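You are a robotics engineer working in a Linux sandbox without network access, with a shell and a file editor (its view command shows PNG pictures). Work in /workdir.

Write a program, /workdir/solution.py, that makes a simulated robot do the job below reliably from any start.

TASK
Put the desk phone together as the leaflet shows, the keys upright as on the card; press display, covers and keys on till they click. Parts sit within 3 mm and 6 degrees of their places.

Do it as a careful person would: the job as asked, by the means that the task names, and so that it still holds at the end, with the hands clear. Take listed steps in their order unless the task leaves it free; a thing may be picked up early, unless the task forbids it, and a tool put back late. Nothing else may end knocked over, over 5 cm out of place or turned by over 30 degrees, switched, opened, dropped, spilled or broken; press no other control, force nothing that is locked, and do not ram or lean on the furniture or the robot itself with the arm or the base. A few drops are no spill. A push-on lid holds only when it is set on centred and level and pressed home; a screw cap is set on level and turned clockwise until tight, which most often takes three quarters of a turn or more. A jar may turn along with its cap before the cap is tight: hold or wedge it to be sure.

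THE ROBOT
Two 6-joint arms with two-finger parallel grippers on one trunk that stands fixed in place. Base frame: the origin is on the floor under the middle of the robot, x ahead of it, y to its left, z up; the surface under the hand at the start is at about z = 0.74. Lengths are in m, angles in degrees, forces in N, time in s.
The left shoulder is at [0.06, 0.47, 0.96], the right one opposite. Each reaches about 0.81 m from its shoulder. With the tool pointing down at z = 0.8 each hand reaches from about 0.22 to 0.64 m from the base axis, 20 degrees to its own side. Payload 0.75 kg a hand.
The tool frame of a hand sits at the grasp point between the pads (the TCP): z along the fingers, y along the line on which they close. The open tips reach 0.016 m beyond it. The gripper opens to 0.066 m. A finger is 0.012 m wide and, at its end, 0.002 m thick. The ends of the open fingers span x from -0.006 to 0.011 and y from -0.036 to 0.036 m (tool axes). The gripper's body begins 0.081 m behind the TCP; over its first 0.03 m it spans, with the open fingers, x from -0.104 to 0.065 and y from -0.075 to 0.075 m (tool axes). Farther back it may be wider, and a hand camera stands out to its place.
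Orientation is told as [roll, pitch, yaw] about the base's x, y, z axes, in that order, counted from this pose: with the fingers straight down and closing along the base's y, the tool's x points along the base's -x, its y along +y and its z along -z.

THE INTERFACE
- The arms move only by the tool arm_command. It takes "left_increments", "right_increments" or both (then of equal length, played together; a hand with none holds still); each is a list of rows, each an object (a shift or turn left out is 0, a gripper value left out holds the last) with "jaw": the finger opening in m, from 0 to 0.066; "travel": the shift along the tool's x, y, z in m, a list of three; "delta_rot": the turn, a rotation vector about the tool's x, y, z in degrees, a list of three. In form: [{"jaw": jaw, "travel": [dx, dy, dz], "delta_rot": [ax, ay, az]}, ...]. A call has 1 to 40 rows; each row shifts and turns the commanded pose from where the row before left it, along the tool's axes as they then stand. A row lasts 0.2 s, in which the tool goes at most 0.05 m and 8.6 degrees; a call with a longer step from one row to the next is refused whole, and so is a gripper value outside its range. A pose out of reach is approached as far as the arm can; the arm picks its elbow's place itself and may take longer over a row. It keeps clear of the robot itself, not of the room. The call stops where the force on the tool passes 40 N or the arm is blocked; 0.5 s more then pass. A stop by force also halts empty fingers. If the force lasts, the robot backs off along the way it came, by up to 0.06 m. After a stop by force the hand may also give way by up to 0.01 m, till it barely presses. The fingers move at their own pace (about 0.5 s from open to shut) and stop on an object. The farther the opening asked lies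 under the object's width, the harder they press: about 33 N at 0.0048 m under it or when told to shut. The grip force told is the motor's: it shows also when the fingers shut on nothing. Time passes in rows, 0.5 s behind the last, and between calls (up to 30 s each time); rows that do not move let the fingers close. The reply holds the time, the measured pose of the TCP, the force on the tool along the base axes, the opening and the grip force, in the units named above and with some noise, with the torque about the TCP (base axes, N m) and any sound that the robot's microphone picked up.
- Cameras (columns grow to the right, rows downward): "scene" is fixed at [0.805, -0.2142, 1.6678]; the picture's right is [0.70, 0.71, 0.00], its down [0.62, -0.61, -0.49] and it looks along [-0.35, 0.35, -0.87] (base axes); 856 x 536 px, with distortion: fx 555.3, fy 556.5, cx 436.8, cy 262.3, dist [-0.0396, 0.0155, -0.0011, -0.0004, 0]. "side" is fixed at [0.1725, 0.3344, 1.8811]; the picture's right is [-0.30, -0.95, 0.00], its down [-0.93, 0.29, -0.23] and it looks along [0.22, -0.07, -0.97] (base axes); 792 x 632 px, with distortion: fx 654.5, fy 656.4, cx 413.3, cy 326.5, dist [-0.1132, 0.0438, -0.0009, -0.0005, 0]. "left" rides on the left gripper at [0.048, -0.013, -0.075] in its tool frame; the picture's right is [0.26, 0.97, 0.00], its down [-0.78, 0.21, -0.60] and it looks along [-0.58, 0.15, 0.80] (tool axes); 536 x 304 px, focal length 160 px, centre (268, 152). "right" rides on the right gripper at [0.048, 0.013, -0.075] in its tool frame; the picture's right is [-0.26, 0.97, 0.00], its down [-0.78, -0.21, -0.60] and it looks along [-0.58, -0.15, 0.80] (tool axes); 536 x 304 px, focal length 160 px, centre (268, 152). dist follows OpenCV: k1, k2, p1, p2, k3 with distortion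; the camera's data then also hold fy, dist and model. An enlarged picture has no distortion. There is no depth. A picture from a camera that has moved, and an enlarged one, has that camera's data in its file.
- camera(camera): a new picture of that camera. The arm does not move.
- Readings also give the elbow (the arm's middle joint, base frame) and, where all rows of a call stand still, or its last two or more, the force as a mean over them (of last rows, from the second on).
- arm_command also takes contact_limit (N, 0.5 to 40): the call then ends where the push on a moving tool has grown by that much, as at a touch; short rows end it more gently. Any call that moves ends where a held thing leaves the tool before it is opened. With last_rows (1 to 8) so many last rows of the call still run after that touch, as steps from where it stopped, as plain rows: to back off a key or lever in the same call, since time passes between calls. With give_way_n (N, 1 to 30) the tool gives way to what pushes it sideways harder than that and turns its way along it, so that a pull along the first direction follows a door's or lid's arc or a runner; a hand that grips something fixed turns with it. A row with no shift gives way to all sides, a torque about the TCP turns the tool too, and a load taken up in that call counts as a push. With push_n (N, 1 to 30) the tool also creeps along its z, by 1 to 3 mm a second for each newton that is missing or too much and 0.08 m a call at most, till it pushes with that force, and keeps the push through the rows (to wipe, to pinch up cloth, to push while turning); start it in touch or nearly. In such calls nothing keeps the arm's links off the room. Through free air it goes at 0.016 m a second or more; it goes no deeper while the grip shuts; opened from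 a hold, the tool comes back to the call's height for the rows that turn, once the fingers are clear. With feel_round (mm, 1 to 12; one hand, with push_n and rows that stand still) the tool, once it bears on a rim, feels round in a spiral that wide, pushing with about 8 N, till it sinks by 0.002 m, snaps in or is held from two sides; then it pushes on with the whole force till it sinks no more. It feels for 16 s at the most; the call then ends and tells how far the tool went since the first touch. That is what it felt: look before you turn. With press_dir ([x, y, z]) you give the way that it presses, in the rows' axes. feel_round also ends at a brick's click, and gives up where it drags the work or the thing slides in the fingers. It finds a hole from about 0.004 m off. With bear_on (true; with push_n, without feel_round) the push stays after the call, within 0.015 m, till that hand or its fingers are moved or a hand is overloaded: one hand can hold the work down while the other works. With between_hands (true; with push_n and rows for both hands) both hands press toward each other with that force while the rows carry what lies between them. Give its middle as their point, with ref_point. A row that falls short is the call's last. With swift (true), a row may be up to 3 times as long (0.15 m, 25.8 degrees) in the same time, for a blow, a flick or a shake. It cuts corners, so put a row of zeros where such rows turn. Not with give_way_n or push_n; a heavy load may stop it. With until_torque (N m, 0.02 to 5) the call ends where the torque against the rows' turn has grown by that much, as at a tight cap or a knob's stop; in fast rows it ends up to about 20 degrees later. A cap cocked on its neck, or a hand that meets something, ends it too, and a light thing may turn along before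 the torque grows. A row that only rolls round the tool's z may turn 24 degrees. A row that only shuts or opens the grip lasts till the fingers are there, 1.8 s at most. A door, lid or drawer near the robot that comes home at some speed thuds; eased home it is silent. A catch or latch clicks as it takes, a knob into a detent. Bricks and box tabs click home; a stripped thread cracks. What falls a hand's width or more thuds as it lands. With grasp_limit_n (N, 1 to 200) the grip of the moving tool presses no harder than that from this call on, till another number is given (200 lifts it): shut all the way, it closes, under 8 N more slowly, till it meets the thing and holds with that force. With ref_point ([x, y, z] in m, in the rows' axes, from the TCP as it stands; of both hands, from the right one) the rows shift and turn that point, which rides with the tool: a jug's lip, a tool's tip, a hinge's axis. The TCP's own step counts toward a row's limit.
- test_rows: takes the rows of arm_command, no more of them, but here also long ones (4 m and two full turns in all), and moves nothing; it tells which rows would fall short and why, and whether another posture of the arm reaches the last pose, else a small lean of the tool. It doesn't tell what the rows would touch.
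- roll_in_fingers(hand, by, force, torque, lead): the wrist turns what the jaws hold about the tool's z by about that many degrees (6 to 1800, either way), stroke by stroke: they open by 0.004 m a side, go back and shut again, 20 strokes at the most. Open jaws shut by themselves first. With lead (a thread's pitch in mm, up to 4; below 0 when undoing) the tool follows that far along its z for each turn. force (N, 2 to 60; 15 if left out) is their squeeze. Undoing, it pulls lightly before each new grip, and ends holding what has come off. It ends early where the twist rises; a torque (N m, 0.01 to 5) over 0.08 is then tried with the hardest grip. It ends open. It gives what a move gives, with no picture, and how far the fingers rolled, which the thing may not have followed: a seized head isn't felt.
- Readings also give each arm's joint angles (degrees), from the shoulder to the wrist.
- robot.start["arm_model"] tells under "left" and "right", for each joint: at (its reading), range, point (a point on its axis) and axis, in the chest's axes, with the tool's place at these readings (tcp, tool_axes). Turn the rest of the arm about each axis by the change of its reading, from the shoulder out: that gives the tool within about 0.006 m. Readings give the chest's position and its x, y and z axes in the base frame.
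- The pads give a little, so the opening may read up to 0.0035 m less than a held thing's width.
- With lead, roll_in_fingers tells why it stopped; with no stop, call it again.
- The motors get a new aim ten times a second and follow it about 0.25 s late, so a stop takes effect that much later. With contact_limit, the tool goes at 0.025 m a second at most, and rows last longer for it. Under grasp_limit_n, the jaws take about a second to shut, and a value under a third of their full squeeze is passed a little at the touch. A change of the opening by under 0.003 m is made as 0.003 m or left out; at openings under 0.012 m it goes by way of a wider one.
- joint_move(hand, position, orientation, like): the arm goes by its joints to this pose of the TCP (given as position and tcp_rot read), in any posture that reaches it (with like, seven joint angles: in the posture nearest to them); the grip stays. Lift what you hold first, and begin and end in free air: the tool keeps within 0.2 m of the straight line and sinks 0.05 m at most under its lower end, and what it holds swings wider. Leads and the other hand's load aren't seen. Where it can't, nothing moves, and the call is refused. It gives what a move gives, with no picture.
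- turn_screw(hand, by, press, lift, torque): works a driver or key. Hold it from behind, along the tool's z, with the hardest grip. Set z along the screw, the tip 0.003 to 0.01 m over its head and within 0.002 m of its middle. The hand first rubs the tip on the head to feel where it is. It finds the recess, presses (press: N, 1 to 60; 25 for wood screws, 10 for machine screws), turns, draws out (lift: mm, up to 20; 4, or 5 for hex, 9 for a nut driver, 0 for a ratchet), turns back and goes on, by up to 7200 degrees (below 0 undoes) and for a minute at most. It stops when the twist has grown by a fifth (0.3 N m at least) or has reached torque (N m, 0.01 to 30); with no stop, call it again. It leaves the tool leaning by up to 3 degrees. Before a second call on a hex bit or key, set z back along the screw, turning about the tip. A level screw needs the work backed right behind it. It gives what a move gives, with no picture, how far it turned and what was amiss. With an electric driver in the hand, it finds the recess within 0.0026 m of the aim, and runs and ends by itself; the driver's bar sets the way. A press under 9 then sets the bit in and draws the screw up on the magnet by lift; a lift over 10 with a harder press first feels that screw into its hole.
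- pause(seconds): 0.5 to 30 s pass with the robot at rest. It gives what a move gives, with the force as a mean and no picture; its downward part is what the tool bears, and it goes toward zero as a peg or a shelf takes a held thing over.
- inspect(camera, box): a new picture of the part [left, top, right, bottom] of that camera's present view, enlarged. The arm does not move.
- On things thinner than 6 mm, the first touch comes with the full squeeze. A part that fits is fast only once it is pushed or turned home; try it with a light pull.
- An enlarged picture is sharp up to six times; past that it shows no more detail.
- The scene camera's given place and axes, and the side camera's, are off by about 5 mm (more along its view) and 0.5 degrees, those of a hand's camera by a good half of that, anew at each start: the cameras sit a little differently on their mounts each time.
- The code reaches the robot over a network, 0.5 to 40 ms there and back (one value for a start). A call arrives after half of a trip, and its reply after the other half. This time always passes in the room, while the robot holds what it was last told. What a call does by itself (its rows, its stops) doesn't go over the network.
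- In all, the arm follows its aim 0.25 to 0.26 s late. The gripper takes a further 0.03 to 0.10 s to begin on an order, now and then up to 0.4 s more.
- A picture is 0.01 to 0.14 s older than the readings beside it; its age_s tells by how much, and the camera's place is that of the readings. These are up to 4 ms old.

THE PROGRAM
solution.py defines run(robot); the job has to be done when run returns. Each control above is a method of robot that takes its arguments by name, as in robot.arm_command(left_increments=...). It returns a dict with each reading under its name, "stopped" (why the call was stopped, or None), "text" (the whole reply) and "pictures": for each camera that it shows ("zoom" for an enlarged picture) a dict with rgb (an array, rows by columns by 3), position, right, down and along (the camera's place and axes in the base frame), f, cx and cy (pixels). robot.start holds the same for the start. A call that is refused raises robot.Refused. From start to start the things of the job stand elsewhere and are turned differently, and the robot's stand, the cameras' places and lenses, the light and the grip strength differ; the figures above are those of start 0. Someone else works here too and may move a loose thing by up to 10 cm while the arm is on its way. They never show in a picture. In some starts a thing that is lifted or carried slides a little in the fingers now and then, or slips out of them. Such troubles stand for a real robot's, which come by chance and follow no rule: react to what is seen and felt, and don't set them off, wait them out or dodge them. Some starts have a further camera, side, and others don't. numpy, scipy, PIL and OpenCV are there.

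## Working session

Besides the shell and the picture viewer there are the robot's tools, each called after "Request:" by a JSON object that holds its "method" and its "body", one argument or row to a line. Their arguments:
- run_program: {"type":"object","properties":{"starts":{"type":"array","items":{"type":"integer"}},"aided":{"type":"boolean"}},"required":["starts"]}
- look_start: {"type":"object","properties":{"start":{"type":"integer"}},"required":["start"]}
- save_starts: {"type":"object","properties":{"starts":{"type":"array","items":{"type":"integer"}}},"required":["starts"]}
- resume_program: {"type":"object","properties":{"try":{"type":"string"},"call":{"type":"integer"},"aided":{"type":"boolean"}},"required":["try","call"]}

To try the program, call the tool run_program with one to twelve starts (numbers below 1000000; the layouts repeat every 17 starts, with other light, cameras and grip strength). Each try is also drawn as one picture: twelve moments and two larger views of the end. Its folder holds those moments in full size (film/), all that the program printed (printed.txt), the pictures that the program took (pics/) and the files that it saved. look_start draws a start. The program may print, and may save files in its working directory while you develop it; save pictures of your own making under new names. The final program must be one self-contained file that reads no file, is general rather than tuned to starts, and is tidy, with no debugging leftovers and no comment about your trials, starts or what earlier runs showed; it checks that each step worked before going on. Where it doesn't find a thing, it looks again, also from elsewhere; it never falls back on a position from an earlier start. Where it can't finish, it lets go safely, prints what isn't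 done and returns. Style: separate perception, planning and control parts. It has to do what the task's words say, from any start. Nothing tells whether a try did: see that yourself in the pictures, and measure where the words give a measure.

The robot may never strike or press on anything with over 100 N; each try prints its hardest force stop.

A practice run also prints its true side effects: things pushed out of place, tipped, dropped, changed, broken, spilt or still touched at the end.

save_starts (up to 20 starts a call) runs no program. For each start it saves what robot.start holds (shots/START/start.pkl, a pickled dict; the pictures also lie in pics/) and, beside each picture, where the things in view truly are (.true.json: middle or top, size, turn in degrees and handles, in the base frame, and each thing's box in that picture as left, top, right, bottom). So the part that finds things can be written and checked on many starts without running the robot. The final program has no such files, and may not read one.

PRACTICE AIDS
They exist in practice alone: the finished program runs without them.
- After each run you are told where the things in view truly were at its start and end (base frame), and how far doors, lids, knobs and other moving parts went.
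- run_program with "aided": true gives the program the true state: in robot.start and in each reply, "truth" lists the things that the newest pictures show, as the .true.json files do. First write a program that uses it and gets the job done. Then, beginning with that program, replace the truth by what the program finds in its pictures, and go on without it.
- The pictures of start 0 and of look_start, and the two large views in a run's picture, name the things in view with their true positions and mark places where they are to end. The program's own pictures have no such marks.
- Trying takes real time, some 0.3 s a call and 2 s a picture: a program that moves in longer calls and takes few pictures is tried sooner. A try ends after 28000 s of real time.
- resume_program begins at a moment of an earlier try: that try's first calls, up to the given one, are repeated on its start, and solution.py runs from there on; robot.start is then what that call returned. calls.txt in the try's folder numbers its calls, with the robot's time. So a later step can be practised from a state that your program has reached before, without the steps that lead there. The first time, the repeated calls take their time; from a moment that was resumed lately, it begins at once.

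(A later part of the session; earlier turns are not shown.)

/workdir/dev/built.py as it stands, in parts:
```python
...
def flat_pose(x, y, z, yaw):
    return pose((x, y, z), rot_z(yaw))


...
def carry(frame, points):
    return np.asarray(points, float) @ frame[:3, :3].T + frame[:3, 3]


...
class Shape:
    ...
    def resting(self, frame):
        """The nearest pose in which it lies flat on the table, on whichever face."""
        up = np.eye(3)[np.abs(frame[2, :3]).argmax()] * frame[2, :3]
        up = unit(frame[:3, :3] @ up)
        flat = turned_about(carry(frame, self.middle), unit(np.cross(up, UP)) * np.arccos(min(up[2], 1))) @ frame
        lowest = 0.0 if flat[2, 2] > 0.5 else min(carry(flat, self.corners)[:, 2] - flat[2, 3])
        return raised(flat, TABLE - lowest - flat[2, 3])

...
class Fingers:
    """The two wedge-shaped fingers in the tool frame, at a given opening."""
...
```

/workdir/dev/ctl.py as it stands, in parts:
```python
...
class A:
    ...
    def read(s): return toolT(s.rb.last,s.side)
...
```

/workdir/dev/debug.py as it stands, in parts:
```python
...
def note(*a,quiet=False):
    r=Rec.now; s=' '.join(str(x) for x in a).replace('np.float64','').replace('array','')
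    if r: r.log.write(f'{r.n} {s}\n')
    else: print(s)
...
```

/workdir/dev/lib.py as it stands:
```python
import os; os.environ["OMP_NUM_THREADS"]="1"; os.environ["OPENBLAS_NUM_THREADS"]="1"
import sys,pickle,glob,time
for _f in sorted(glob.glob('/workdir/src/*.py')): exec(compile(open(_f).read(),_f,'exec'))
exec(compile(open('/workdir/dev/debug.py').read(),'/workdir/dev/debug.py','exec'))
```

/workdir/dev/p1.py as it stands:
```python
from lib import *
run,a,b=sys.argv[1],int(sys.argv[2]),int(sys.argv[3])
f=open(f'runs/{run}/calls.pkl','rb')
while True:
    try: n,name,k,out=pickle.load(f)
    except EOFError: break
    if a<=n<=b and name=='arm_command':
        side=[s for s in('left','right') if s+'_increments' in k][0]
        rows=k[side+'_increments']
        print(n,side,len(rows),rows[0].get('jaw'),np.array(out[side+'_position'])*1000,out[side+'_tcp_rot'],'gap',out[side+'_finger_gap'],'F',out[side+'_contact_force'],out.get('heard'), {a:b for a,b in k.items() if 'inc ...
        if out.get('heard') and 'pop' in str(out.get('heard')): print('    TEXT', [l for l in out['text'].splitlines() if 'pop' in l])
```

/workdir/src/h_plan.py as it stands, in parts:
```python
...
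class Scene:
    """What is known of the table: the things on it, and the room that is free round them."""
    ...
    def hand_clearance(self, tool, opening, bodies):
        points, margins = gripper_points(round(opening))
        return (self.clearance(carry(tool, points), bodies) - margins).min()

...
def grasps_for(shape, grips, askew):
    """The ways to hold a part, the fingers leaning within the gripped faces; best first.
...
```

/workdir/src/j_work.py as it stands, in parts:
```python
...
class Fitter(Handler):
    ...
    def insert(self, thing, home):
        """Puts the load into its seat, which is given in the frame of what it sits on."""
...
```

```bash
cd /workdir; grep -E "PLAN key|PLAN keypad|TROUBLE|LOOSE|pop|stopped|snap|pushes|can seat|^[0-9]+ grip" runs/037_start49/log.txt | grep -v "it sank" | awk '$1>=330' | cut -c1-140 | head -120
```

```text
357   ! heard: snap
357   pushes 4 [ 7.8 -2.4 16.3] True
359 PLAN keypad cover left home cost 13.1 w48 lean 0 at [600. 406.] yaw 88
389 grip keypad cover open 54 [-0.4  2.7  4.9] [-0.6 -0.2 -0.2] gap 41.9
392 TROUBLE the keypad cover was not gripped 
392 PLAN keypad cover left home cost 14.2 w48 lean 0 at [601. 404.] yaw 88
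401 grip keypad cover open 54 [-0.4  5.4 14.3] [-1.4 -0.  -0.2] gap 41.6
404 TROUBLE the keypad cover was not gripped 
404 PLAN keypad cover left [474. 439.] cost 15.6 w20.6 lean 0 at [605. 405.] yaw -2
416 grip keypad cover open 26.6 [-0.3 -0.3 -0.9] [-0.   0.1 -0.1] gap 19.8
424 PLAN keypad cover left home cost 5.7 w48 lean 0 at [476. 438.] yaw -0
431 grip keypad cover open 54 [-0.9  0.1 -1. ] [-0.1 -0.3  0. ] gap 47.2
435     can seat: deeper 1.3 clear 3.5
452     can seat: deeper 2.6 clear 1.0
486   ! heard: snap
486   pushes 6 [ 2.3 -3.5 20.5] True
488 PLAN key 1 left home cost 8.1 w19 lean 10 at [405.  52.] yaw -128
495 grip key 1 open 37 [-0.1 -0.3  0.1] [0.2 0.1 0. ] gap 18.1
499     can seat: deeper 0.3 clear 0.7
510   ! heard: snap
510   pushes 2 [-1.3  0.9 13.6] True
516 PLAN key 2 left [336. 160.] cost 17.1 w19 lean -20 at [494.  20.] yaw -40
525 grip key 2 open 37 [ 0.5 -1.1  0.6] [0.2 0.1 0. ] gap 18.1
533 PLAN key 2 left home cost 6.7 w16 lean 0 at [337. 160.] yaw -60
541 grip key 2 open 34 [ 1.2 -1.  -0.7] [-0.1  0.1 -0.1] gap 15.3
545     can seat: deeper 1.4 clear 0.5
556   ! heard: snap
556   pushes 4 [-1.6 -0.1 10. ] True
562 PLAN key 3 right [303.   1.] cost 15.0 w16 lean 0 at [ 361. -119.] yaw 113
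575 grip key 3 open 34 [-0.  -1.  -1.2] [ 0.6 -0.2 -0.1] gap 15.5
583 PLAN key 3 left home cost 6.8 w16 lean 10 at [304.   1.] yaw 90
592 grip key 3 open 34 [-0.9  0.4  0.3] [-0.3 -0.3  0. ] gap 15.3
596     can seat: deeper -1.5 clear 2.7
609   ! heard: snap
609   pushes 4 [-2.1  0.6 10.3] True
615 PLAN key 4 left home cost 7.7 w16 lean -10 at [355. -10.] yaw -57
627 grip key 4 open 34 [ 1.1 -0.2  0. ] [-0.1  0.4  0.2] gap 15.3
631     can seat: deeper 1.7 clear 0.4
644   ! heard: snap
644   pushes 3 [-0.2 -0.9 13.5] True
650 PLAN key 5 right [306.   1.] cost 15.7 w19 lean 10 at [ 518. -163.] yaw 175
666 grip key 5 open 37 [ 0.6 -0.1  0.8] [ 0.5  0.4 -0.5] gap 18.1
675 PLAN key 5 left home cost 6.9 w19 lean 10 at [308.   2.] yaw 90
690 grip key 5 open 37 [-1.7  2.4  0.3] [-0.2 -0.4 -0.3] gap 18.1
694     can seat: deeper -0.4 clear 0.8
707   ! heard: snap
707   pushes 4 [ 6.3 -3.3 13. ] True
713 PLAN key 6 right [306.  61.] cost 17.0 w19 lean -20 at [ 562. -133.] yaw 24
724 grip key 6 open 37 [ 2.5 -1.4 -0. ] [ 0.3  0.5 -0. ] gap 18.1
732 PLAN key 6 left home cost 6.6 w16 lean 0 at [306.  65.] yaw -30
744 grip key 6 open 34 [-0.5  1.6  0.1] [-0.1 -0.   0. ] gap 15.0
748     can seat: deeper -0.6 clear 3.6
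762   ! heard: snap
762   pushes 4 [ 5.6 -3.9 11.4] True
768 PLAN key 7 left home cost 12.9 w16 lean 36 at [488. -57.] yaw 152
777 grip key 7 open 34 [ 1.4 -0.4 -0.7] [ 0.   0.2 -0.2] gap 15.3
781     can seat: deeper 1.5 clear 0.4
801   ! heard: snap
801   pushes 11 [ 4.5 -0.4 32.7] True
802   ! heard: pop
807 LOOSE 1 press keypad cover
822   pushes 8 [ 3.5 -2.3 34.4] False
824 LOOSE 1 press key 7
836   ! heard: snap
836   pushes 4 [ 2.4 -2.7 14.5] True
838 PLAN key 8 right [306.   1.] cost 15.3 w19 lean -10 at [ 478. -174.] yaw 14
848 grip key 8 open 37 [-0.3  2.3  0.2] [ 0.2 -0.2 -0.3] gap 18.3
856 PLAN key 8 left home cost 6.9 w19 lean 10 at [309.  -0.] yaw 90
864 grip key 8 open 37 [0.4 0.8 0.1] [ 0.   0.1 -0.1] gap 18.1
868     can seat: deeper 0.4 clear 0.5
879   ! heard: snap
879   pushes 3 [ 3.3 -2.1 17. ] True
885 PLAN key 9 left home cost 6.2 w19 lean 0 at [421. 263.] yaw 82
896 grip key 9 open 37 [-1.1 -0.   0.7] [ 0.  -0.2  0.1] gap 17.9
900     can seat: deeper -0.1 clear 3.1
910   ! heard: snap
910   pushes 2 [-1.6  0.1 12.7] True
916 PLAN key * right [306.  61.] cost 16.5 w19 lean -20 at [531. -83.] yaw 46
926 grip key * open 37 [-2.6  0.4 -0.3] [ 0.  -0.3 -0. ] gap 18.1
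934 PLAN key * left home cost 6.0 w19 lean 0 at [305.  62.] yaw 60
943 grip key * open 37 [-1.2  2.5  0.8] [-0.5 -0.3  0.1] gap 17.9
947     can seat: deeper -0.4 clear 1.5
962   ! heard: snap
962   pushes 3 [ 7.2 -2.7 16.7] True
968 PLAN key 0 right [306.   1.] cost 15.4 w19 lean 10 at [ 468. -120.] yaw 175
978 grip key 0 open 37 [ 1.1 -0.7 -0.6] [ 0.9  0.7 -0. ] gap 18.1
987 PLAN key 0 left home cost 6.7 w19 lean 10 at [308.   8.] yaw 90
996 grip key 0 open 37 [-1.4  1.  -0.5] [-0.3 -0.7 -0. ] gap 18.1
1000     can seat: deeper 2.4 clear 0.6
1009   ! heard: snap
1009   pushes 2 [ 2.8 -1.2 17.5] True
1015 PLAN key # left home cost 17.4 w16 lean -43 at [556. -31.] yaw -39
1023 grip key # open 34 [-0.1 -0.8 -1.7] [-0.2  0.9 -0.1] gap 15.5
1027     can seat: deeper 2.0 clear 0.4
1041   ! heard: snap
1041   pushes 7 [ 7.  -2.8 31.7] True
1044   ! heard: pop
1046   ! heard: pop, pop
1047 LOOSE 3 press keypad cover
1060   ! heard: snap
1060   pushes 6 [ 8.3 -4.5 25.2] True
1062 LOOSE 2 press key #
1075   pushes 8 [ 4.9 -2.1 36.1] False
1077 LOOSE 2 press key 0
1094   pushes 9 [ 9.3 -4.4 36.6] False
1096 LOOSE 2 press key *
1112   pushes 9 [ 0.7 -1.3 37. ] False
1114 LOOSE 2 press key 9
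1123   ! heard: snap
1123   pushes 3 [ 3.3 -0.9 15.2] True
1125 LOOSE 1 press key 8
1143   pushes 10 [ 6.8 -3.6 36.8] False
1145 LOOSE 1 press key 7
1160   pushes 9 [ 2.9 -1.8 33.7] False
1162 LOOSE 1 press key 6
1179   pushes 9 [ 7.4 -5.5 37.7] False
1181 LOOSE 1 press key 5
1197   pushes 10 [ 5.3 -4.  36.3] False
1199 LOOSE 1 press key 4
1216   pushes 9 [ 4.4 -2.  37.7] False
```

```bash
cd /workdir; cat > dev/k2.py <<'EOF'
from lib import *
import re,collections
D=collections.defaultdict(list)
for f in sorted(sum((glob.glob('runs/%s_*/log.txt'%r) for r in sys.argv[1:]),[])):
    run=f.split('/')[1]; L=open(f).read().split('\n'); cur=None
    for l in L:
        m=re.match(r'(\d+) PLAN (.*?) (left|right) (home)?.* w(\S+) lean (\S+)',l)
        if m:
            cur=None
            if m[4] and m[2]!='tub': cur=dict(n=run[:3]+run[9:]+':'+m[1]+m[2][3:],F=0,pop=0,feel=0,trouble=0,tries=0); D[PARTS[m[2]].name,abs(float(m[6])) if abs(float(m[6]))<25 else float(m[6])].append(cur)
        if not cur: continue
        if 'LOOSE' in l: cur=None; continue
        m=re.match(r'(\d+) +pushes (\d+) \[(.*?)\] (\w+)',l)
        if m: cur['F']=max(cur['F'],float(m[3].split()[2]))
        cur['pop']+='pop' in l; cur['feel']+='  feel' in l; cur['trouble']+='TROUBLE' in l and 'where it was' not in l and 'slipped' not in l; cur['tries']+='lined up' in l
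for k,v in sorted(D.items()):
    print(k,len(v),'F>24:',sum(e['F']>24 for e in v),'feel',sum(e['feel']>0 for e in v),'retry',sum(e['tries']>1 for e in v),'pop',[e['n'] for e in v if e['pop']],'trouble',[e['n'] for e in v if e['trouble']][:6])
EOF
python3 dev/k2.py 020 024 025 037; python3 dev/p1.py 037_start49 380 392 | cut -c1-130; awk '$1>=359 && $1<=404' runs/037_start49/log.txt | cut -c1-150
```

```text
('board', 0.0) 27 F>24: 0 feel 0 retry 0 pop [] trouble []
('board', 10.0) 4 F>24: 0 feel 0 retry 0 pop [] trouble []
('board', 20.0) 6 F>24: 0 feel 0 retry 0 pop [] trouble []
('cradle cover', 0.0) 28 F>24: 3 feel 2 retry 0 pop [] trouble ['02539:244dle cover']
('cradle cover', 10.0) 13 F>24: 0 feel 4 retry 0 pop [] trouble []
('display', 0.0) 18 F>24: 2 feel 5 retry 0 pop [] trouble []
('display', 10.0) 2 F>24: 0 feel 1 retry 0 pop [] trouble []
('display', 20.0) 18 F>24: 4 feel 1 retry 0 pop [] trouble []
('handset', -36.0) 2 F>24: 0 feel 2 retry 0 pop [] trouble []
('handset', 0.0) 12 F>24: 0 feel 1 retry 0 pop [] trouble []
('handset', 10.0) 16 F>24: 0 feel 1 retry 0 pop [] trouble []
('handset', 20.0) 1 F>24: 0 feel 1 retry 0 pop [] trouble []
('key', -43.0) 6 F>24: 1 feel 3 retry 1 pop ['03749:1015 #'] trouble []
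('key', -36.0) 7 F>24: 0 feel 4 retry 0 pop ['02027:850 9'] trouble []
('key', -28.0) 7 F>24: 0 feel 4 retry 0 pop [] trouble []
('key', 0.0) 154 F>24: 1 feel 73 retry 2 pop [] trouble ['02436:1919 9', '02436:2344 5', '02437:932 7']
('key', 10.0) 121 F>24: 2 feel 50 retry 1 pop ['02438:1024 #', '03755:525 7'] trouble ['02024:938 #', '02436:930 5', '02546:586 8', '03755:525 7']
('key', 20.0) 43 F>24: 3 feel 23 retry 1 pop ['02034:705 #'] trouble ['02539:862 #', '02544:810 #', '02548:519 7']
('key', 28.0) 38 F>24: 3 feel 28 retry 4 pop ['02546:709 *'] trouble ['02027:424 3', '02027:585 5']
('key', 36.0) 16 F>24: 1 feel 11 retry 0 pop ['03749:768 7'] trouble ['02024:606 6', '02435:859 #', '02548:760 #']
('keypad cover', 0.0) 24 F>24: 1 feel 4 retry 1 pop [] trouble ['02026:395pad cover', '02032:343pad cover', '03749:359pad cover', '03749:392pad cover']
('keypad cover', 10.0) 11 F>24: 1 feel 1 retry 0 pop [] trouble []
('keypad cover', 20.0) 5 F>24: 1 feel 1 retry 0 pop [] trouble []
('plunger', -50.0) 2 F>24: 0 feel 1 retry 1 pop [] trouble ['03759:167nger']
('plunger', 0.0) 16 F>24: 0 feel 5 retry 1 pop [] trouble ['02026:172nger', '03759:236nger']
('plunger', 10.0) 13 F>24: 0 feel 4 retry 1 pop [] trouble []
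('plunger', 20.0) 7 F>24: 0 feel 3 retry 2 pop [] trouble []
('plunger', 28.0) 1 F>24: 0 feel 1 retry 0 pop [] trouble []
('speaker', -36.0) 1 F>24: 0 feel 0 retry 0 pop [] trouble []
('speaker', -28.0) 2 F>24: 0 feel 0 retry 0 pop [] trouble []
('speaker', 0.0) 4 F>24: 0 feel 1 retry 0 pop [] trouble []
('speaker', 10.0) 27 F>24: 0 feel 1 retry 0 pop [] trouble []
('speaker', 20.0) 2 F>24: 0 feel 0 retry 0 pop [] trouble []
('speaker', 28.0) 1 F>24: 0 feel 0 retry 0 pop [] trouble []
380 left 1 None [651.  409.7 772.1] [1.4, 3.1, 93.5] gap 0.054 F [-1.2, 0.1, 0.7] None {}
381 left 1 None [650.7 409.6 772. ] [1.5, 3.1, 93.6] gap 0.054 F [-3.0, 0.6, 0.4] None {}
382 left 2 None [648.7 409.4 767.4] [2.0, 3.0, 93.6] gap 0.054 F [-4.4, 0.8, 1.4] None {}
383 left 2 None [647.2 408.1 763.1] [2.5, 2.9, 93.7] gap 0.054 F [-2.7, 0.1, 1.4] None {}
384 left 4 None [645.9 409.8 775.1] [2.5, 2.9, 93.9] gap 0.054 F [5.5, -0.8, -2.1] None {}
385 left 2 None [651.8 408.5 771.9] [1.3, 3.3, 93.7] gap 0.054 F [1.4, -0.4, 1.4] None {}
386 left 2 None [651.3 408.7 769.8] [1.4, 3.3, 93.6] gap 0.0538 F [9.7, 0.3, 8.1] None {}
387 left 2 None [651.2 408.7 769.7] [1.3, 3.3, 93.6] gap 0.0537 F [11.6, -0.5, 10.0] None {}
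388 left 3 None [651.3 408.6 769.9] [1.3, 3.3, 93.5] gap 0.0537 F [-1.8, 0.3, 5.3] None {}
389 left 1 0.042 [651.  408.6 769.9] [1.4, 3.3, 93.5] gap 0.0419 F [-5.4, 1.5, 4.5] None {}
390 left 2 None [650.8 408.6 769.8] [1.4, 3.3, 93.5] gap 0.0416 F [9.2, -0.7, 2.5] None {}
391 left 1 0.054 [650.9 409.  769.8] [1.4, 3.2, 93.5] gap 0.0536 F [4.7, -0.8, -1.0] None {}
392 left 4 None [650.  409.1 806.4] [1.1, 3.3, 93.4] gap 0.0536 F [4.2, 0.3, -0.7] None {}
359 == checkpoint cradle cover t=445
359 PLAN keypad cover left home cost 13.1 w48 lean 0 at [600. 406.] yaw 88
361 lying keypad cover 0.86 [1.0 -1.9 -0.2|-0.2 0.0 0.2]
361     reverse 0.46
363 lying keypad cover 0.85 [0.0 0.2 0.3|-0.1 -0.0 0.1]
367     again -2.1
372     again -2.3
376     again -2.9
383     again -2.0
389 grip keypad cover open 54 [-0.4  2.7  4.9] [-0.6 -0.2 -0.2] gap 41.9
392 TROUBLE the keypad cover was not gripped 
392 == checkpoint trouble0 t=479
392 PLAN keypad cover left home cost 14.2 w48 lean 0 at [601. 404.] yaw 88
394 lying keypad cover 0.86 [4.3 0.2 0.1|-0.2 -0.0 -0.0]
394     reverse 0.44
396 lying keypad cover 0.85 [0.5 -0.4 -0.3|-0.1 -0.0 0.2]
401 grip keypad cover open 54 [-0.4  5.4 14.3] [-1.4 -0.  -0.2] gap 41.6
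404 TROUBLE the keypad cover was not gripped 
404 == checkpoint trouble1 t=493
404 PLAN keypad cover left [474. 439.] cost 15.6 w20.6 lean 0 at [605. 405.] yaw -2
```

```bash
cd /workdir; grep -hE "^[0-9]+ grip " runs/037*/log.txt runs/025*/log.txt | sed -E 's/^[0-9]+ grip (key)[ ][0-9*#]/\1/; s/^[0-9]+ grip //; s/ \[.*//' | sort | uniq -c; cat > /tmp/t.py <<'EOF'
import sys; sys.path.insert(0,'/workdir/dev')
from lib import *
sc=Scene(); 
for name in ('keypad cover','board','plunger','cradle cover'):
    k=PARTS[name]; F=k.shape.resting(flat_pose(400,300,TABLE,0))
    for g in grasps_for(k.shape,k.grips,False)[:5]:
        print(name,g.width,g.cost,carry(F@g.tool,Fingers.TIP)[2]-TABLE,[(round(sc.hand_clearance(F@g.tool,min(g.span+2*p,66),[(k.shape,F)]),1),round(sc.hand_clearance(F@g.tool,min(g.span+2*p,66),[]),1)) for p in (9,7,5,4,3)])
EOF
python3 /tmp/t.py | sed 's/np.float64//g'
```

```text
      5 board open 28
     15 board open 30
      1 board open 56
     22 cradle cover open 66.0
      1 display open 42
     24 display open 54
     36 handset open 54
      1 handset open 66.0
      2 key open 22
      3 key open 24
      3 key open 25
      2 key open 26
      1 key open 26.0
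      1 key open 27
      1 key open 29
      3 key open 30
      3 key open 33
    145 key open 34
      1 key open 35.0
    141 key open 37
      6 key open 38.0
      1 key open 39.5
      4 keypad cover open 26.6
     22 keypad cover open 54
      1 plunger open 19
      8 plunger open 27
      1 plunger open 28
     14 plunger open 32
     21 speaker open 56
      3 tub open 11.4
keypad cover 48 1.0 8.5 [((1.6), (8.2)), ((1.6), (8.2)), ((1.6), (8.2)), ((1.6), (8.2)), ((1.6), (8.2))]
keypad cover 48 1.0 8.5 [((1.6), (8.2)), ((1.6), (8.2)), ((1.6), (8.2)), ((1.6), (8.2)), ((1.6), (8.2))]
keypad cover 20.6 1.0 6.5 [((0.5), (6.2)), ((0.5), (6.2)), ((0.5), (6.2)), ((0.5), (6.2)), ((0.5), (6.2))]
keypad cover 20.6 1.0 6.5 [((0.5), (6.2)), ((0.5), (6.2)), ((0.5), (6.2)), ((0.5), (6.2)), ((0.5), (6.2))]
keypad cover 48 1.308641975308642 8.537980617469543 [((0.6), (7.4)), ((0.6), (7.4)), ((0.6), (7.4)), ((0.6), (7.4)), ((0.6), (7.4))]
board 22 0.0 4.0 [((-1.1), (3.7)), ((0.8), (3.7)), ((2.1), (3.7)), ((2.1), (3.7)), ((2.1), (3.7))]
board 22 0.0 4.0 [((-1.1), (3.7)), ((0.8), (3.7)), ((2.1), (3.7)), ((2.1), (3.7)), ((2.1), (3.7))]
board 22 0.308641975308642 4.068365111445132 [((-1.2), (2.9)), ((0.8), (2.9)), ((1.3), (2.9)), ((1.3), (2.9)), ((1.3), (2.9))]
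board 22 0.308641975308642 4.068365111445019 [((-1.2), (2.9)), ((0.8), (2.9)), ((1.3), (2.9)), ((1.3), (2.9)), ((1.3), (2.9))]
board 22 0.308641975308642 4.068365111445132 [((-1.2), (2.9)), ((0.8), (2.9)), ((1.3), (2.9)), ((1.3), (2.9)), ((1.3), (2.9))]
plunger 9 0.0 22.0 [((9.0), (11.0)), ((7.0), (11.0)), ((5.0), (11.0)), ((4.0), (11.0)), ((3.0), (11.0))]
plunger 9 0.0 22.0 [((9.0), (11.0)), ((7.0), (11.0)), ((5.0), (11.0)), ((4.0), (11.0)), ((3.0), (11.0))]
plunger 14 0.0 22.0 [((9.0), (11.0)), ((7.0), (11.0)), ((5.0), (11.0)), ((4.0), (11.0)), ((3.0), (11.0))]
plunger 14 0.0 22.0 [((9.0), (11.0)), ((7.0), (11.0)), ((5.0), (11.0)), ((4.0), (11.0)), ((3.0), (11.0))]
plunger 9 0.308641975308642 22.091153481926767 [((9.0), (11.0)), ((7.0), (11.0)), ((5.0), (11.0)), ((4.0), (11.0)), ((3.0), (11.0))]
cradle cover 58 0.0 8.0 [((4.0), (7.7)), ((4.0), (7.7)), ((4.0), (7.7)), ((4.0), (7.7)), ((3.0), (7.7))]
cradle cover 58 0.0 8.0 [((4.0), (7.7)), ((4.0), (7.7)), ((4.0), (7.7)), ((4.0), (7.7)), ((3.0), (7.7))]
cradle cover 58 0.308641975308642 8.075961234938973 [((4.0), (6.9)), ((4.0), (6.9)), ((4.0), (6.9)), ((4.0), (6.9)), ((3.0), (6.9))]
cradle cover 58 0.308641975308642 8.075961234938859 [((4.0), (6.9)), ((4.0), (6.9)), ((4.0), (6.9)), ((4.0), (6.9)), ((3.0), (6.9))]
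cradle cover 58 0.308641975308642 8.075961234938973 [((4.0), (6.9)), ((4.0), (6.9)), ((4.0), (6.9)), ((4.0), (6.9)), ((3.0), (6.9))]
```

```bash
cd /workdir; cat src/b_shapes.py
```

```text
# ======================================================================================
# Part models: solids for what hides what, edges for what a picture shows
# ======================================================================================

ANY, HUE, LIT = 0, 1, 2  # an edge shows as any step, a change of hue, or a lit top against shade


@dataclass
class Solid:
    """A box or an upright cylinder with softened edges; hollows are cut out of it."""
    low: np.ndarray
    high: np.ndarray
    soft: float = 0.0
    circular: bool = False
    hollows: tuple = ()
    foot: float = 1.0  # how much its lowest edges count in a fit
    weight: float = 1.0
    step: int = ANY

    def crossing(self, origin, rays):
        """Where each ray enters and leaves the outer body, as shares of its length."""
        rays = np.where(np.abs(rays) < 1e-9, 1e-9, rays)
        a, b = (self.low - origin) / rays, (self.high - origin) / rays
        enter, leave = np.minimum(a, b).max(1), np.maximum(a, b).min(1)
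        if self.circular:
            offset = origin[..., :2] - (self.low + self.high)[:2] / 2
            radius = (self.high[0] - self.low[0]) / 2
            square = (rays[:, :2] ** 2).sum(1)
            middle = -(rays[:, :2] * offset).sum(1) / square
            spread = middle**2 - ((offset**2).sum(-1) - radius**2) / square
            half = np.where(spread > 0, np.sqrt(np.abs(spread)), -1.0)
            enter, leave = np.maximum(enter, middle - half), np.minimum(leave, middle + half)
        return enter, leave

    def distance(self, points):
        """How far points lie outside it, by the nearest face; negative within."""
        beyond = np.abs(points - (self.low + self.high) / 2) - (self.high - self.low) / 2
        if self.circular:
            radius = (self.high[0] - self.low[0]) / 2
            beyond[..., :2] = norm(beyond[..., :2] + radius)[..., None] - radius
        distance = np.minimum(beyond.max(-1), 0) + norm(np.maximum(beyond, 0))
        for hollow in self.hollows:
            distance = np.maximum(distance, -hollow.distance(points))
        return distance

    def hides(self, eye, points):
        rays = points - eye
        enter, leave = self.crossing(eye, rays)
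        enter, leave = np.maximum(enter, 0), np.minimum(leave, 1)
        hidden = enter < leave
        for hollow in self.hollows:
            a, b = hollow.crossing(eye, rays)
            hidden &= (a > enter + 1e-6) | (b < leave - 1e-6)
        return hidden


def box(size, z, at=(0, 0), **more):
    half = np.array(size) / 2
    return Solid(np.append(np.subtract(at, half), z[0]), np.append(np.add(at, half), z[1]), **more)


def cylinder(diameter, z, at=(0, 0), **more):
    return box((diameter, diameter), z, at, circular=True, **more)


def outline(solid, spacing):
    """Points round a solid's plan, with their outward normals and the side they lie on."""
    middle, half = (solid.low + solid.high)[:2] / 2, (solid.high - solid.low)[:2] / 2
    if solid.circular:
        angle = np.linspace(0, 2 * np.pi, int(round(2 * np.pi * half[0] / spacing / 4)) * 4, False)
        normals = np.c_[np.cos(angle), np.sin(angle)]
        return middle + half[0] * normals, normals
    points, normals = [], []
    for axis, sign in itertools.product((0, 1), (-1, 1)):
        length = max(half[1 - axis] - solid.soft - 0.4, 0.3)
        share = spread_over(2 * length, spacing)
        normal = np.zeros((len(share), 2))
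        normal[:, axis] = sign
        point = middle + normal * half
        point[:, 1 - axis] += length * (2 * share - 1)
        points.append(point)
        normals.append(normal)
    return np.vstack(points), np.vstack(normals)


def spread_over(length, spacing):
    count = max(int(round(length / spacing)), 3)
    return (np.arange(count) + 0.5) / count


class Shape:
    """A part: its solids, and samples of its edges and of the outlines printed on it.

    Each sample has a place, the normals of the two faces that meet there, the radius they
    are softened by, a weight and a kind of step. A print has the same normal twice.
    """

    def __init__(self, solids, prints=(), spacing=2.5, strokes=()):
        self.solids = solids
        rows = []

        def add(points, along, first, second, soft, weight, step=ANY):
            columns = [np.broadcast_to(v, points.shape) for v in (points, along, first, second)]
            if weight > 0:
                rows.append(np.c_[(*columns, np.full((len(points), 3), (soft, weight, step)))])

        def ring(solid, z, facing, outward, soft, weight):
            points, normals = outline(solid, spacing)
            points, normals = np.c_[points, np.full(len(points), z)], np.c_[normals, 0 * points[:, 0]]
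            second = outward * normals if outward else facing * UP
            step = solid.step if facing > 0 or solid.step == HUE else ANY
            add(points, np.cross(UP, normals) * (outward or 1), facing * UP, second, soft, weight, step)

        for solid in solids:
            (x0, y0, z0), (x1, y1, z1) = solid.low, solid.high
            ring(solid, z1, 1, 1, solid.soft, solid.weight)
            ring(solid, z0, -1, 1, solid.soft, solid.weight * solid.foot)
            clear = z1 - z0 - 2 * solid.soft - 0.8
            if not solid.circular and clear > 2:
                heights = z0 + solid.soft + 0.4 + clear * spread_over(clear, spacing)
                for (x, nx), (y, ny) in itertools.product(((x0, -1), (x1, 1)), ((y0, -1), (y1, 1))):
                    points = np.c_[np.full((len(heights), 2), (x, y)), heights]
                    add(points, UP, (nx, 0, 0), (0, ny, 0), solid.soft, solid.weight)
            for hollow in solid.hollows:
                weight = solid.weight * hollow.weight
                ring(hollow, z1, 1, -1, hollow.soft, weight)
                if hollow.low[2] <= z0:
                    ring(hollow, z0, -1, -1, hollow.soft, weight * hollow.foot)
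        for mark in prints:
            ring(mark, mark.high[2], 1, 0, 0.0, mark.weight)
        for points, along in strokes:
            add(points, along, UP, UP, 0.0, 0.8, LIT)
        table = np.vstack(rows)
        self.points, self.along, self.first, self.second = (table[:, i:i + 3] for i in (0, 3, 6, 9))
        self.soft, self.weight, self.step = table[:, 12:].T
        self.low = np.min([s.low for s in solids], 0)
        self.high = np.max([s.high for s in solids], 0)
        self.middle = (self.low + self.high) / 2
        self.corners = np.array(list(itertools.product(*zip(self.low, self.high))))

    def distance(self, points):
        return np.min([solid.distance(points) for solid in self.solids], 0)

    def plan_distance(self, points):
        """The same for its footprint, in which only holes that go right through are left out."""
        distances = []
        for solid in self.solids:
            holes = tuple(replace(h, low=h.low - 99 * UP, high=h.high + 99 * UP)
                          for h in solid.hollows if h.low[2] <= solid.low[2])
            column = replace(solid, low=solid.low - 50 * UP, high=solid.high + 50 * UP, hollows=holes)
            distances.append(column.distance(points))
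        return np.min(distances, 0)

    def turned(self, turn):
        """The motion that turns it about its middle."""
        return pose(self.middle - turn @ self.middle, turn)

    def resting(self, frame):
        """The nearest pose in which it lies flat on the table, on whichever face."""
        up = np.eye(3)[np.abs(frame[2, :3]).argmax()] * frame[2, :3]
        up = unit(frame[:3, :3] @ up)
        flat = turned_about(carry(frame, self.middle), unit(np.cross(up, UP)) * np.arccos(min(up[2], 1))) @ frame
        lowest = 0.0 if flat[2, 2] > 0.5 else min(carry(flat, self.corners)[:, 2] - flat[2, 3])
        return raised(flat, TABLE - lowest - flat[2, 3])

    def lies_flat(self, frame):
        distance, angle = gap_between(frame, self.resting(frame))
        return distance < 4.5 and angle < min(6 * DEG, 3.5 / norm(self.high[:2]))

    def settled(self, frame):
        return self.resting(frame) if self.lies_flat(frame) else frame

    def hides(self, eye, points):
        hidden = np.zeros(len(points), bool)
        for solid in self.solids:
            hidden |= solid.hides(eye, points)
        return hidden

    def edges_from(self, eye):
        """Where each edge sample appears from an eye, a point just off it, its weight and step.

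        A softened edge shows where the sight line grazes it, or midway if both faces show.
        """
        sight = unit(eye - self.points)
        a, b = (sight * self.first).sum(1), (sight * self.second).sum(1)
        ridge = self.first + self.second
        grazed = unit(np.cross(self.along, sight))
        grazed *= np.sign((grazed * ridge).sum(1))[:, None]
        both = np.minimum(a, b) > 0.02
        normal = np.where(both[:, None], unit(ridge), grazed)
        points = self.points + self.soft[:, None] * (normal - ridge)
        weight = self.weight * (np.maximum(a, b) > 0.08) * np.where(both & (self.soft > 0), 0.5, 1)
        return points, self.points + 0.15 * ridge, weight, np.where(both & (self.step == HUE), LIT, self.step)
```

```bash
cd /workdir; awk '$1>=167 && $1<=330' runs/037_start59/log.txt | grep -vE "group|play" | cut -c1-165 | head -90
```

```text
167 phone 0.74 389 [0.5 -0.2 0.7|-0.2 -0.1 -0.0]
167 SEAT speaker 0.82 [-0.3 -0.7 -0.2|-0.9 -0.0 0.0] TRUE [-76. -28.] yaw -144 tilt 0 z [ 6. 23.]
167 == checkpoint speaker t=226
167 PLAN plunger left home cost 20.2 w14 lean -50 at [673.  76.] yaw -45
169 lying plunger 0.82 [0.1 -0.3 0.3|-0.0 -0.1 -1.2]
171 lying plunger 0.83 [-0.3 -0.0 -0.1|-0.1 -0.1 0.5]
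176 grip plunger open 32 [ 1.3  0.1 -0.6] [-0.2  0.3  0.1] gap 12.9
179 held plunger 0.79 [0.2 0.7 3.3|-1.3 -0.3 -0.0]
180 phone 0.76 219 [-1.9 -0.4 -0.7|-0.3 0.5 -0.7]
180     can seat: deeper 2.5 clear 0.6
181   near [1.6 2.6 10.1|0.7 -0.8 0.2]
182 held plunger 0.72 [-0.1 -0.2 0.3|0.5 0.2 0.1]
182 phone 0.72 396 [-0.3 0.3 -0.9|-0.4 0.6 0.5]
188   lined up [2.1 0.7 7.3|0.7 -0.9 -0.2]
189     down [2.2 1.1 6.2|0.9 -1.0 -0.3]
191 held plunger 0.73 [0.0 -0.1 -0.1|-0.5 -0.3 -0.0]
191   sunk [4.2 4.5 6.2|0.5 -1.1 -0.2] height 6.1 TRUE [-73.  25.] yaw -180 tilt 3 z [12. 48.]
191   feel
193 held plunger 0.74 [0.1 -1.6 1.0|-2.0 0.1 0.3]
193   sunk [0.2 4.4 6.1|-1.1 -1.3 1.0] height 6.1 TRUE [-69.  21.] yaw -178 tilt 2 z [12. 47.]
199 held plunger 0.81 [0.1 -0.4 -0.0|-1.3 -0.0 0.1]
200 phone 0.75 252 [5.2 5.3 -1.3|-0.1 0.4 -1.0]
200     can seat: deeper 3.3 clear 0.3
201   near [2.3 3.2 10.7|0.4 -0.5 0.2]
202 held plunger 0.8 [-0.1 -0.4 0.1|0.3 0.1 0.1]
202 phone 0.67 372 [-0.2 0.4 -1.1|-0.5 0.7 0.3]
206   lined up [0.6 0.6 7.0|-0.3 0.3 0.4]
207     down [-0.3 0.7 6.2|-0.2 0.5 0.8]
209 held plunger 0.78 [-0.0 0.3 0.0|0.2 0.2 0.1]
209   sunk [1.3 3.3 5.9|0.9 -0.3 0.4] height 5.9 TRUE [-75.4  23.7] yaw -179 tilt 1 z [12. 47.]
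209   feel
210   ! stopped in row 2 (left hand): it sank and bears again, or is held from two sides; the commanded pose is now the measured one
211 held plunger 0.62 [-0.1 0.3 0.1|-0.1 0.4 0.1]
211   sunk [2.3 -5.5 0.1|1.7 -0.2 0.1] height 0.2 TRUE [-76.  19.] yaw 179 tilt 2 z [ 6. 41.]
212 held plunger 0.62 [-0.1 0.2 0.0|0.2 0.2 0.1]
212 phone 0.63 304 [-5.4 -2.0 -0.9|-0.6 0.5 1.3]
218 phone 0.72 56 [0.5 -2.1 -0.5|-0.2 0.1 -0.7]
218 SEAT plunger 0.0 [0.0 0.0 0.0|0.0 0.0 0.0] TRUE [-75.  21.] yaw -180 tilt 0 z [ 6. 41.]
218 SEAT plunger 0.0 [0.0 0.0 0.0|0.0 0.0 0.0] TRUE [-75.  21.] yaw -180 tilt 0 z [ 6. 41.]
218 TROUBLE the plunger is not in its seat 
218 == checkpoint trouble0 t=303
228 RUM wide plunger [510. 248.] 45 4 views: 0.78 ev 98 at [510.9 247.6 763.8] up [ 0.  0. 10.] 283904 | TRUE (([522., 251., 763.]), 0, ([ 6., 41.]))
236 RUM close None plunger [510. 248.] 45 4 views: 0.74 ev 90 at [510.7 247.3 762.4] up [-0.  0. 10.] [(0.74), (0.74), (0.35), (0.35)] | TRUE (([522., 251., 763.]), 
236 PLAN plunger left home cost 5.4 w9 lean 0 at [511. 248.] yaw 91
238 lying plunger 0.8 [0.4 -5.0 1.5|0.5 1.5 0.1]
240 lying plunger 0.76 [-0.2 0.6 0.2|0.3 0.1 0.5]
245 grip plunger open 19 [ 0.6 -0.2  0.5] [-0.  -0.2  0.4] gap 8.0
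248 held plunger 0.73 [0.9 -0.1 -0.1|0.5 -0.6 0.2]
249 phone 0.75 615 [3.8 0.9 0.3|-0.6 -0.2 0.3]
249     can seat: deeper -0.6 clear 4.5
250   near [-0.1 -0.7 9.6|0.1 -0.0 -0.0]
251 held plunger 0.82 [-0.1 0.1 0.0|0.2 0.4 0.0]
251 phone 0.74 335 [-0.3 0.3 -0.0|-0.3 -0.1 0.1]
257   lined up [0.2 0.8 6.4|-0.3 -0.0 -0.2]
258     down [0.5 0.7 6.3|-0.3 -0.1 -0.2]
260 held plunger 0.79 [-0.1 0.2 0.4|0.4 -0.2 0.2]
260   sunk [-1.5 -3.2 6.6|-0.2 0.1 -0.0] height 6.6 TRUE [-74.  23.] yaw -180 tilt 1 z [12. 47.]
260   feel
261   ! stopped in row 2 (left hand): it sank and bears again, or is held from two sides; the commanded pose is now the measured one
262 held plunger 0.77 [0.1 0.3 0.1|0.5 0.0 -0.1]
262   sunk [-2.6 3.8 0.4|-0.8 0.6 -0.1] height 0.4 TRUE [-75.7  20.3] yaw 179 tilt 1 z [ 6. 41.]
263 held plunger 0.73 [0.3 0.1 0.0|0.2 -0.7 -0.0]
263 phone 0.73 302 [-4.3 -2.0 0.2|-0.2 -0.2 0.6]
269 phone 0.74 465 [3.0 -2.5 -0.2|-0.2 0.1 -0.9]
269 SEAT plunger 0.55 [-1.6 0.1 -0.3|-1.4 -0.5 0.1] TRUE [-76.  24.] yaw -180 tilt 14 z [ 6. 44.]
269 SEAT plunger 0.81 [-0.5 0.9 2.2|13.8 1.3 -0.8] TRUE [-76.  24.] yaw -180 tilt 14 z [ 6. 44.]
269 TROUBLE the plunger is not in its seat 
269 == checkpoint trouble1 t=399
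279 RUM wide plunger [513. 244.] 45 4 views: 0.78 ev 112 at [515.5 244.  764.9] up [ 0.  2. 10.] 283962 | TRUE (([523., 248., 765.]), 14, ([ 6., 44.]))
287 RUM close None plunger [513. 244.] 45 4 views: 0.74 ev 103 at [516.  244.1 763.5] up [ 0.  2. 10.] [(0.74), (0.74), (0.34), (0.34)] | TRUE (([523., 248., 765.]),
287 PLAN plunger left home cost 5.9 w14 lean -10 at [512. 244.] yaw 0
289 lying plunger 0.75 [-1.3 -1.2 1.2|-0.4 0.2 1.2]
291 lying plunger 0.72 [0.4 -0.5 1.4|0.9 -0.3 -0.8]
294 grip plunger open 28 [-0.3 -0.4 -0.6] [-0.   0.2  0. ] gap 12.9
297 held plunger 0.78 [0.1 0.0 0.3|0.5 -0.1 -0.1]
298 phone 0.79 478 [-3.0 2.3 0.6|-0.1 0.3 0.8]
298     can seat: deeper 0.9 clear 2.7
299   near [-1.1 -1.8 6.9|-0.3 0.1 -0.5]
300 held plunger 0.84 [0.2 0.0 -0.2|0.2 -0.0 0.0]
300 phone 0.77 217 [0.3 0.0 0.2|-0.1 0.2 0.0]
302   lined up [0.3 0.7 6.6|0.5 -0.3 0.2]
303     down [0.5 0.4 6.2|0.4 -0.5 0.2]
304     down [-0.0 -0.8 1.4|-0.0 -0.1 0.3]
306 held plunger 0.77 [-0.2 0.3 0.0|0.4 0.1 -0.1]
306   sunk [1.1 2.0 1.2|0.9 -0.3 -0.1] height 1.2 TRUE [-76.  21.] yaw -180 tilt 1 z [ 6. 41.]
312 phone 0.78 313 [2.0 -0.6 0.8|0.1 0.3 -0.5]
312 SEAT plunger 0.83 [0.6 -0.4 1.0|0.1 -0.1 0.4] TRUE [-76.  20.] yaw -180 tilt 0 z [ 6. 41.]
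312 == checkpoint plunger t=483
324 phone 0.81 302 [0.3 0.8 0.8|0.0 -0.1 -0.1]
324     can seat: deeper -0.5 clear 0.4
```

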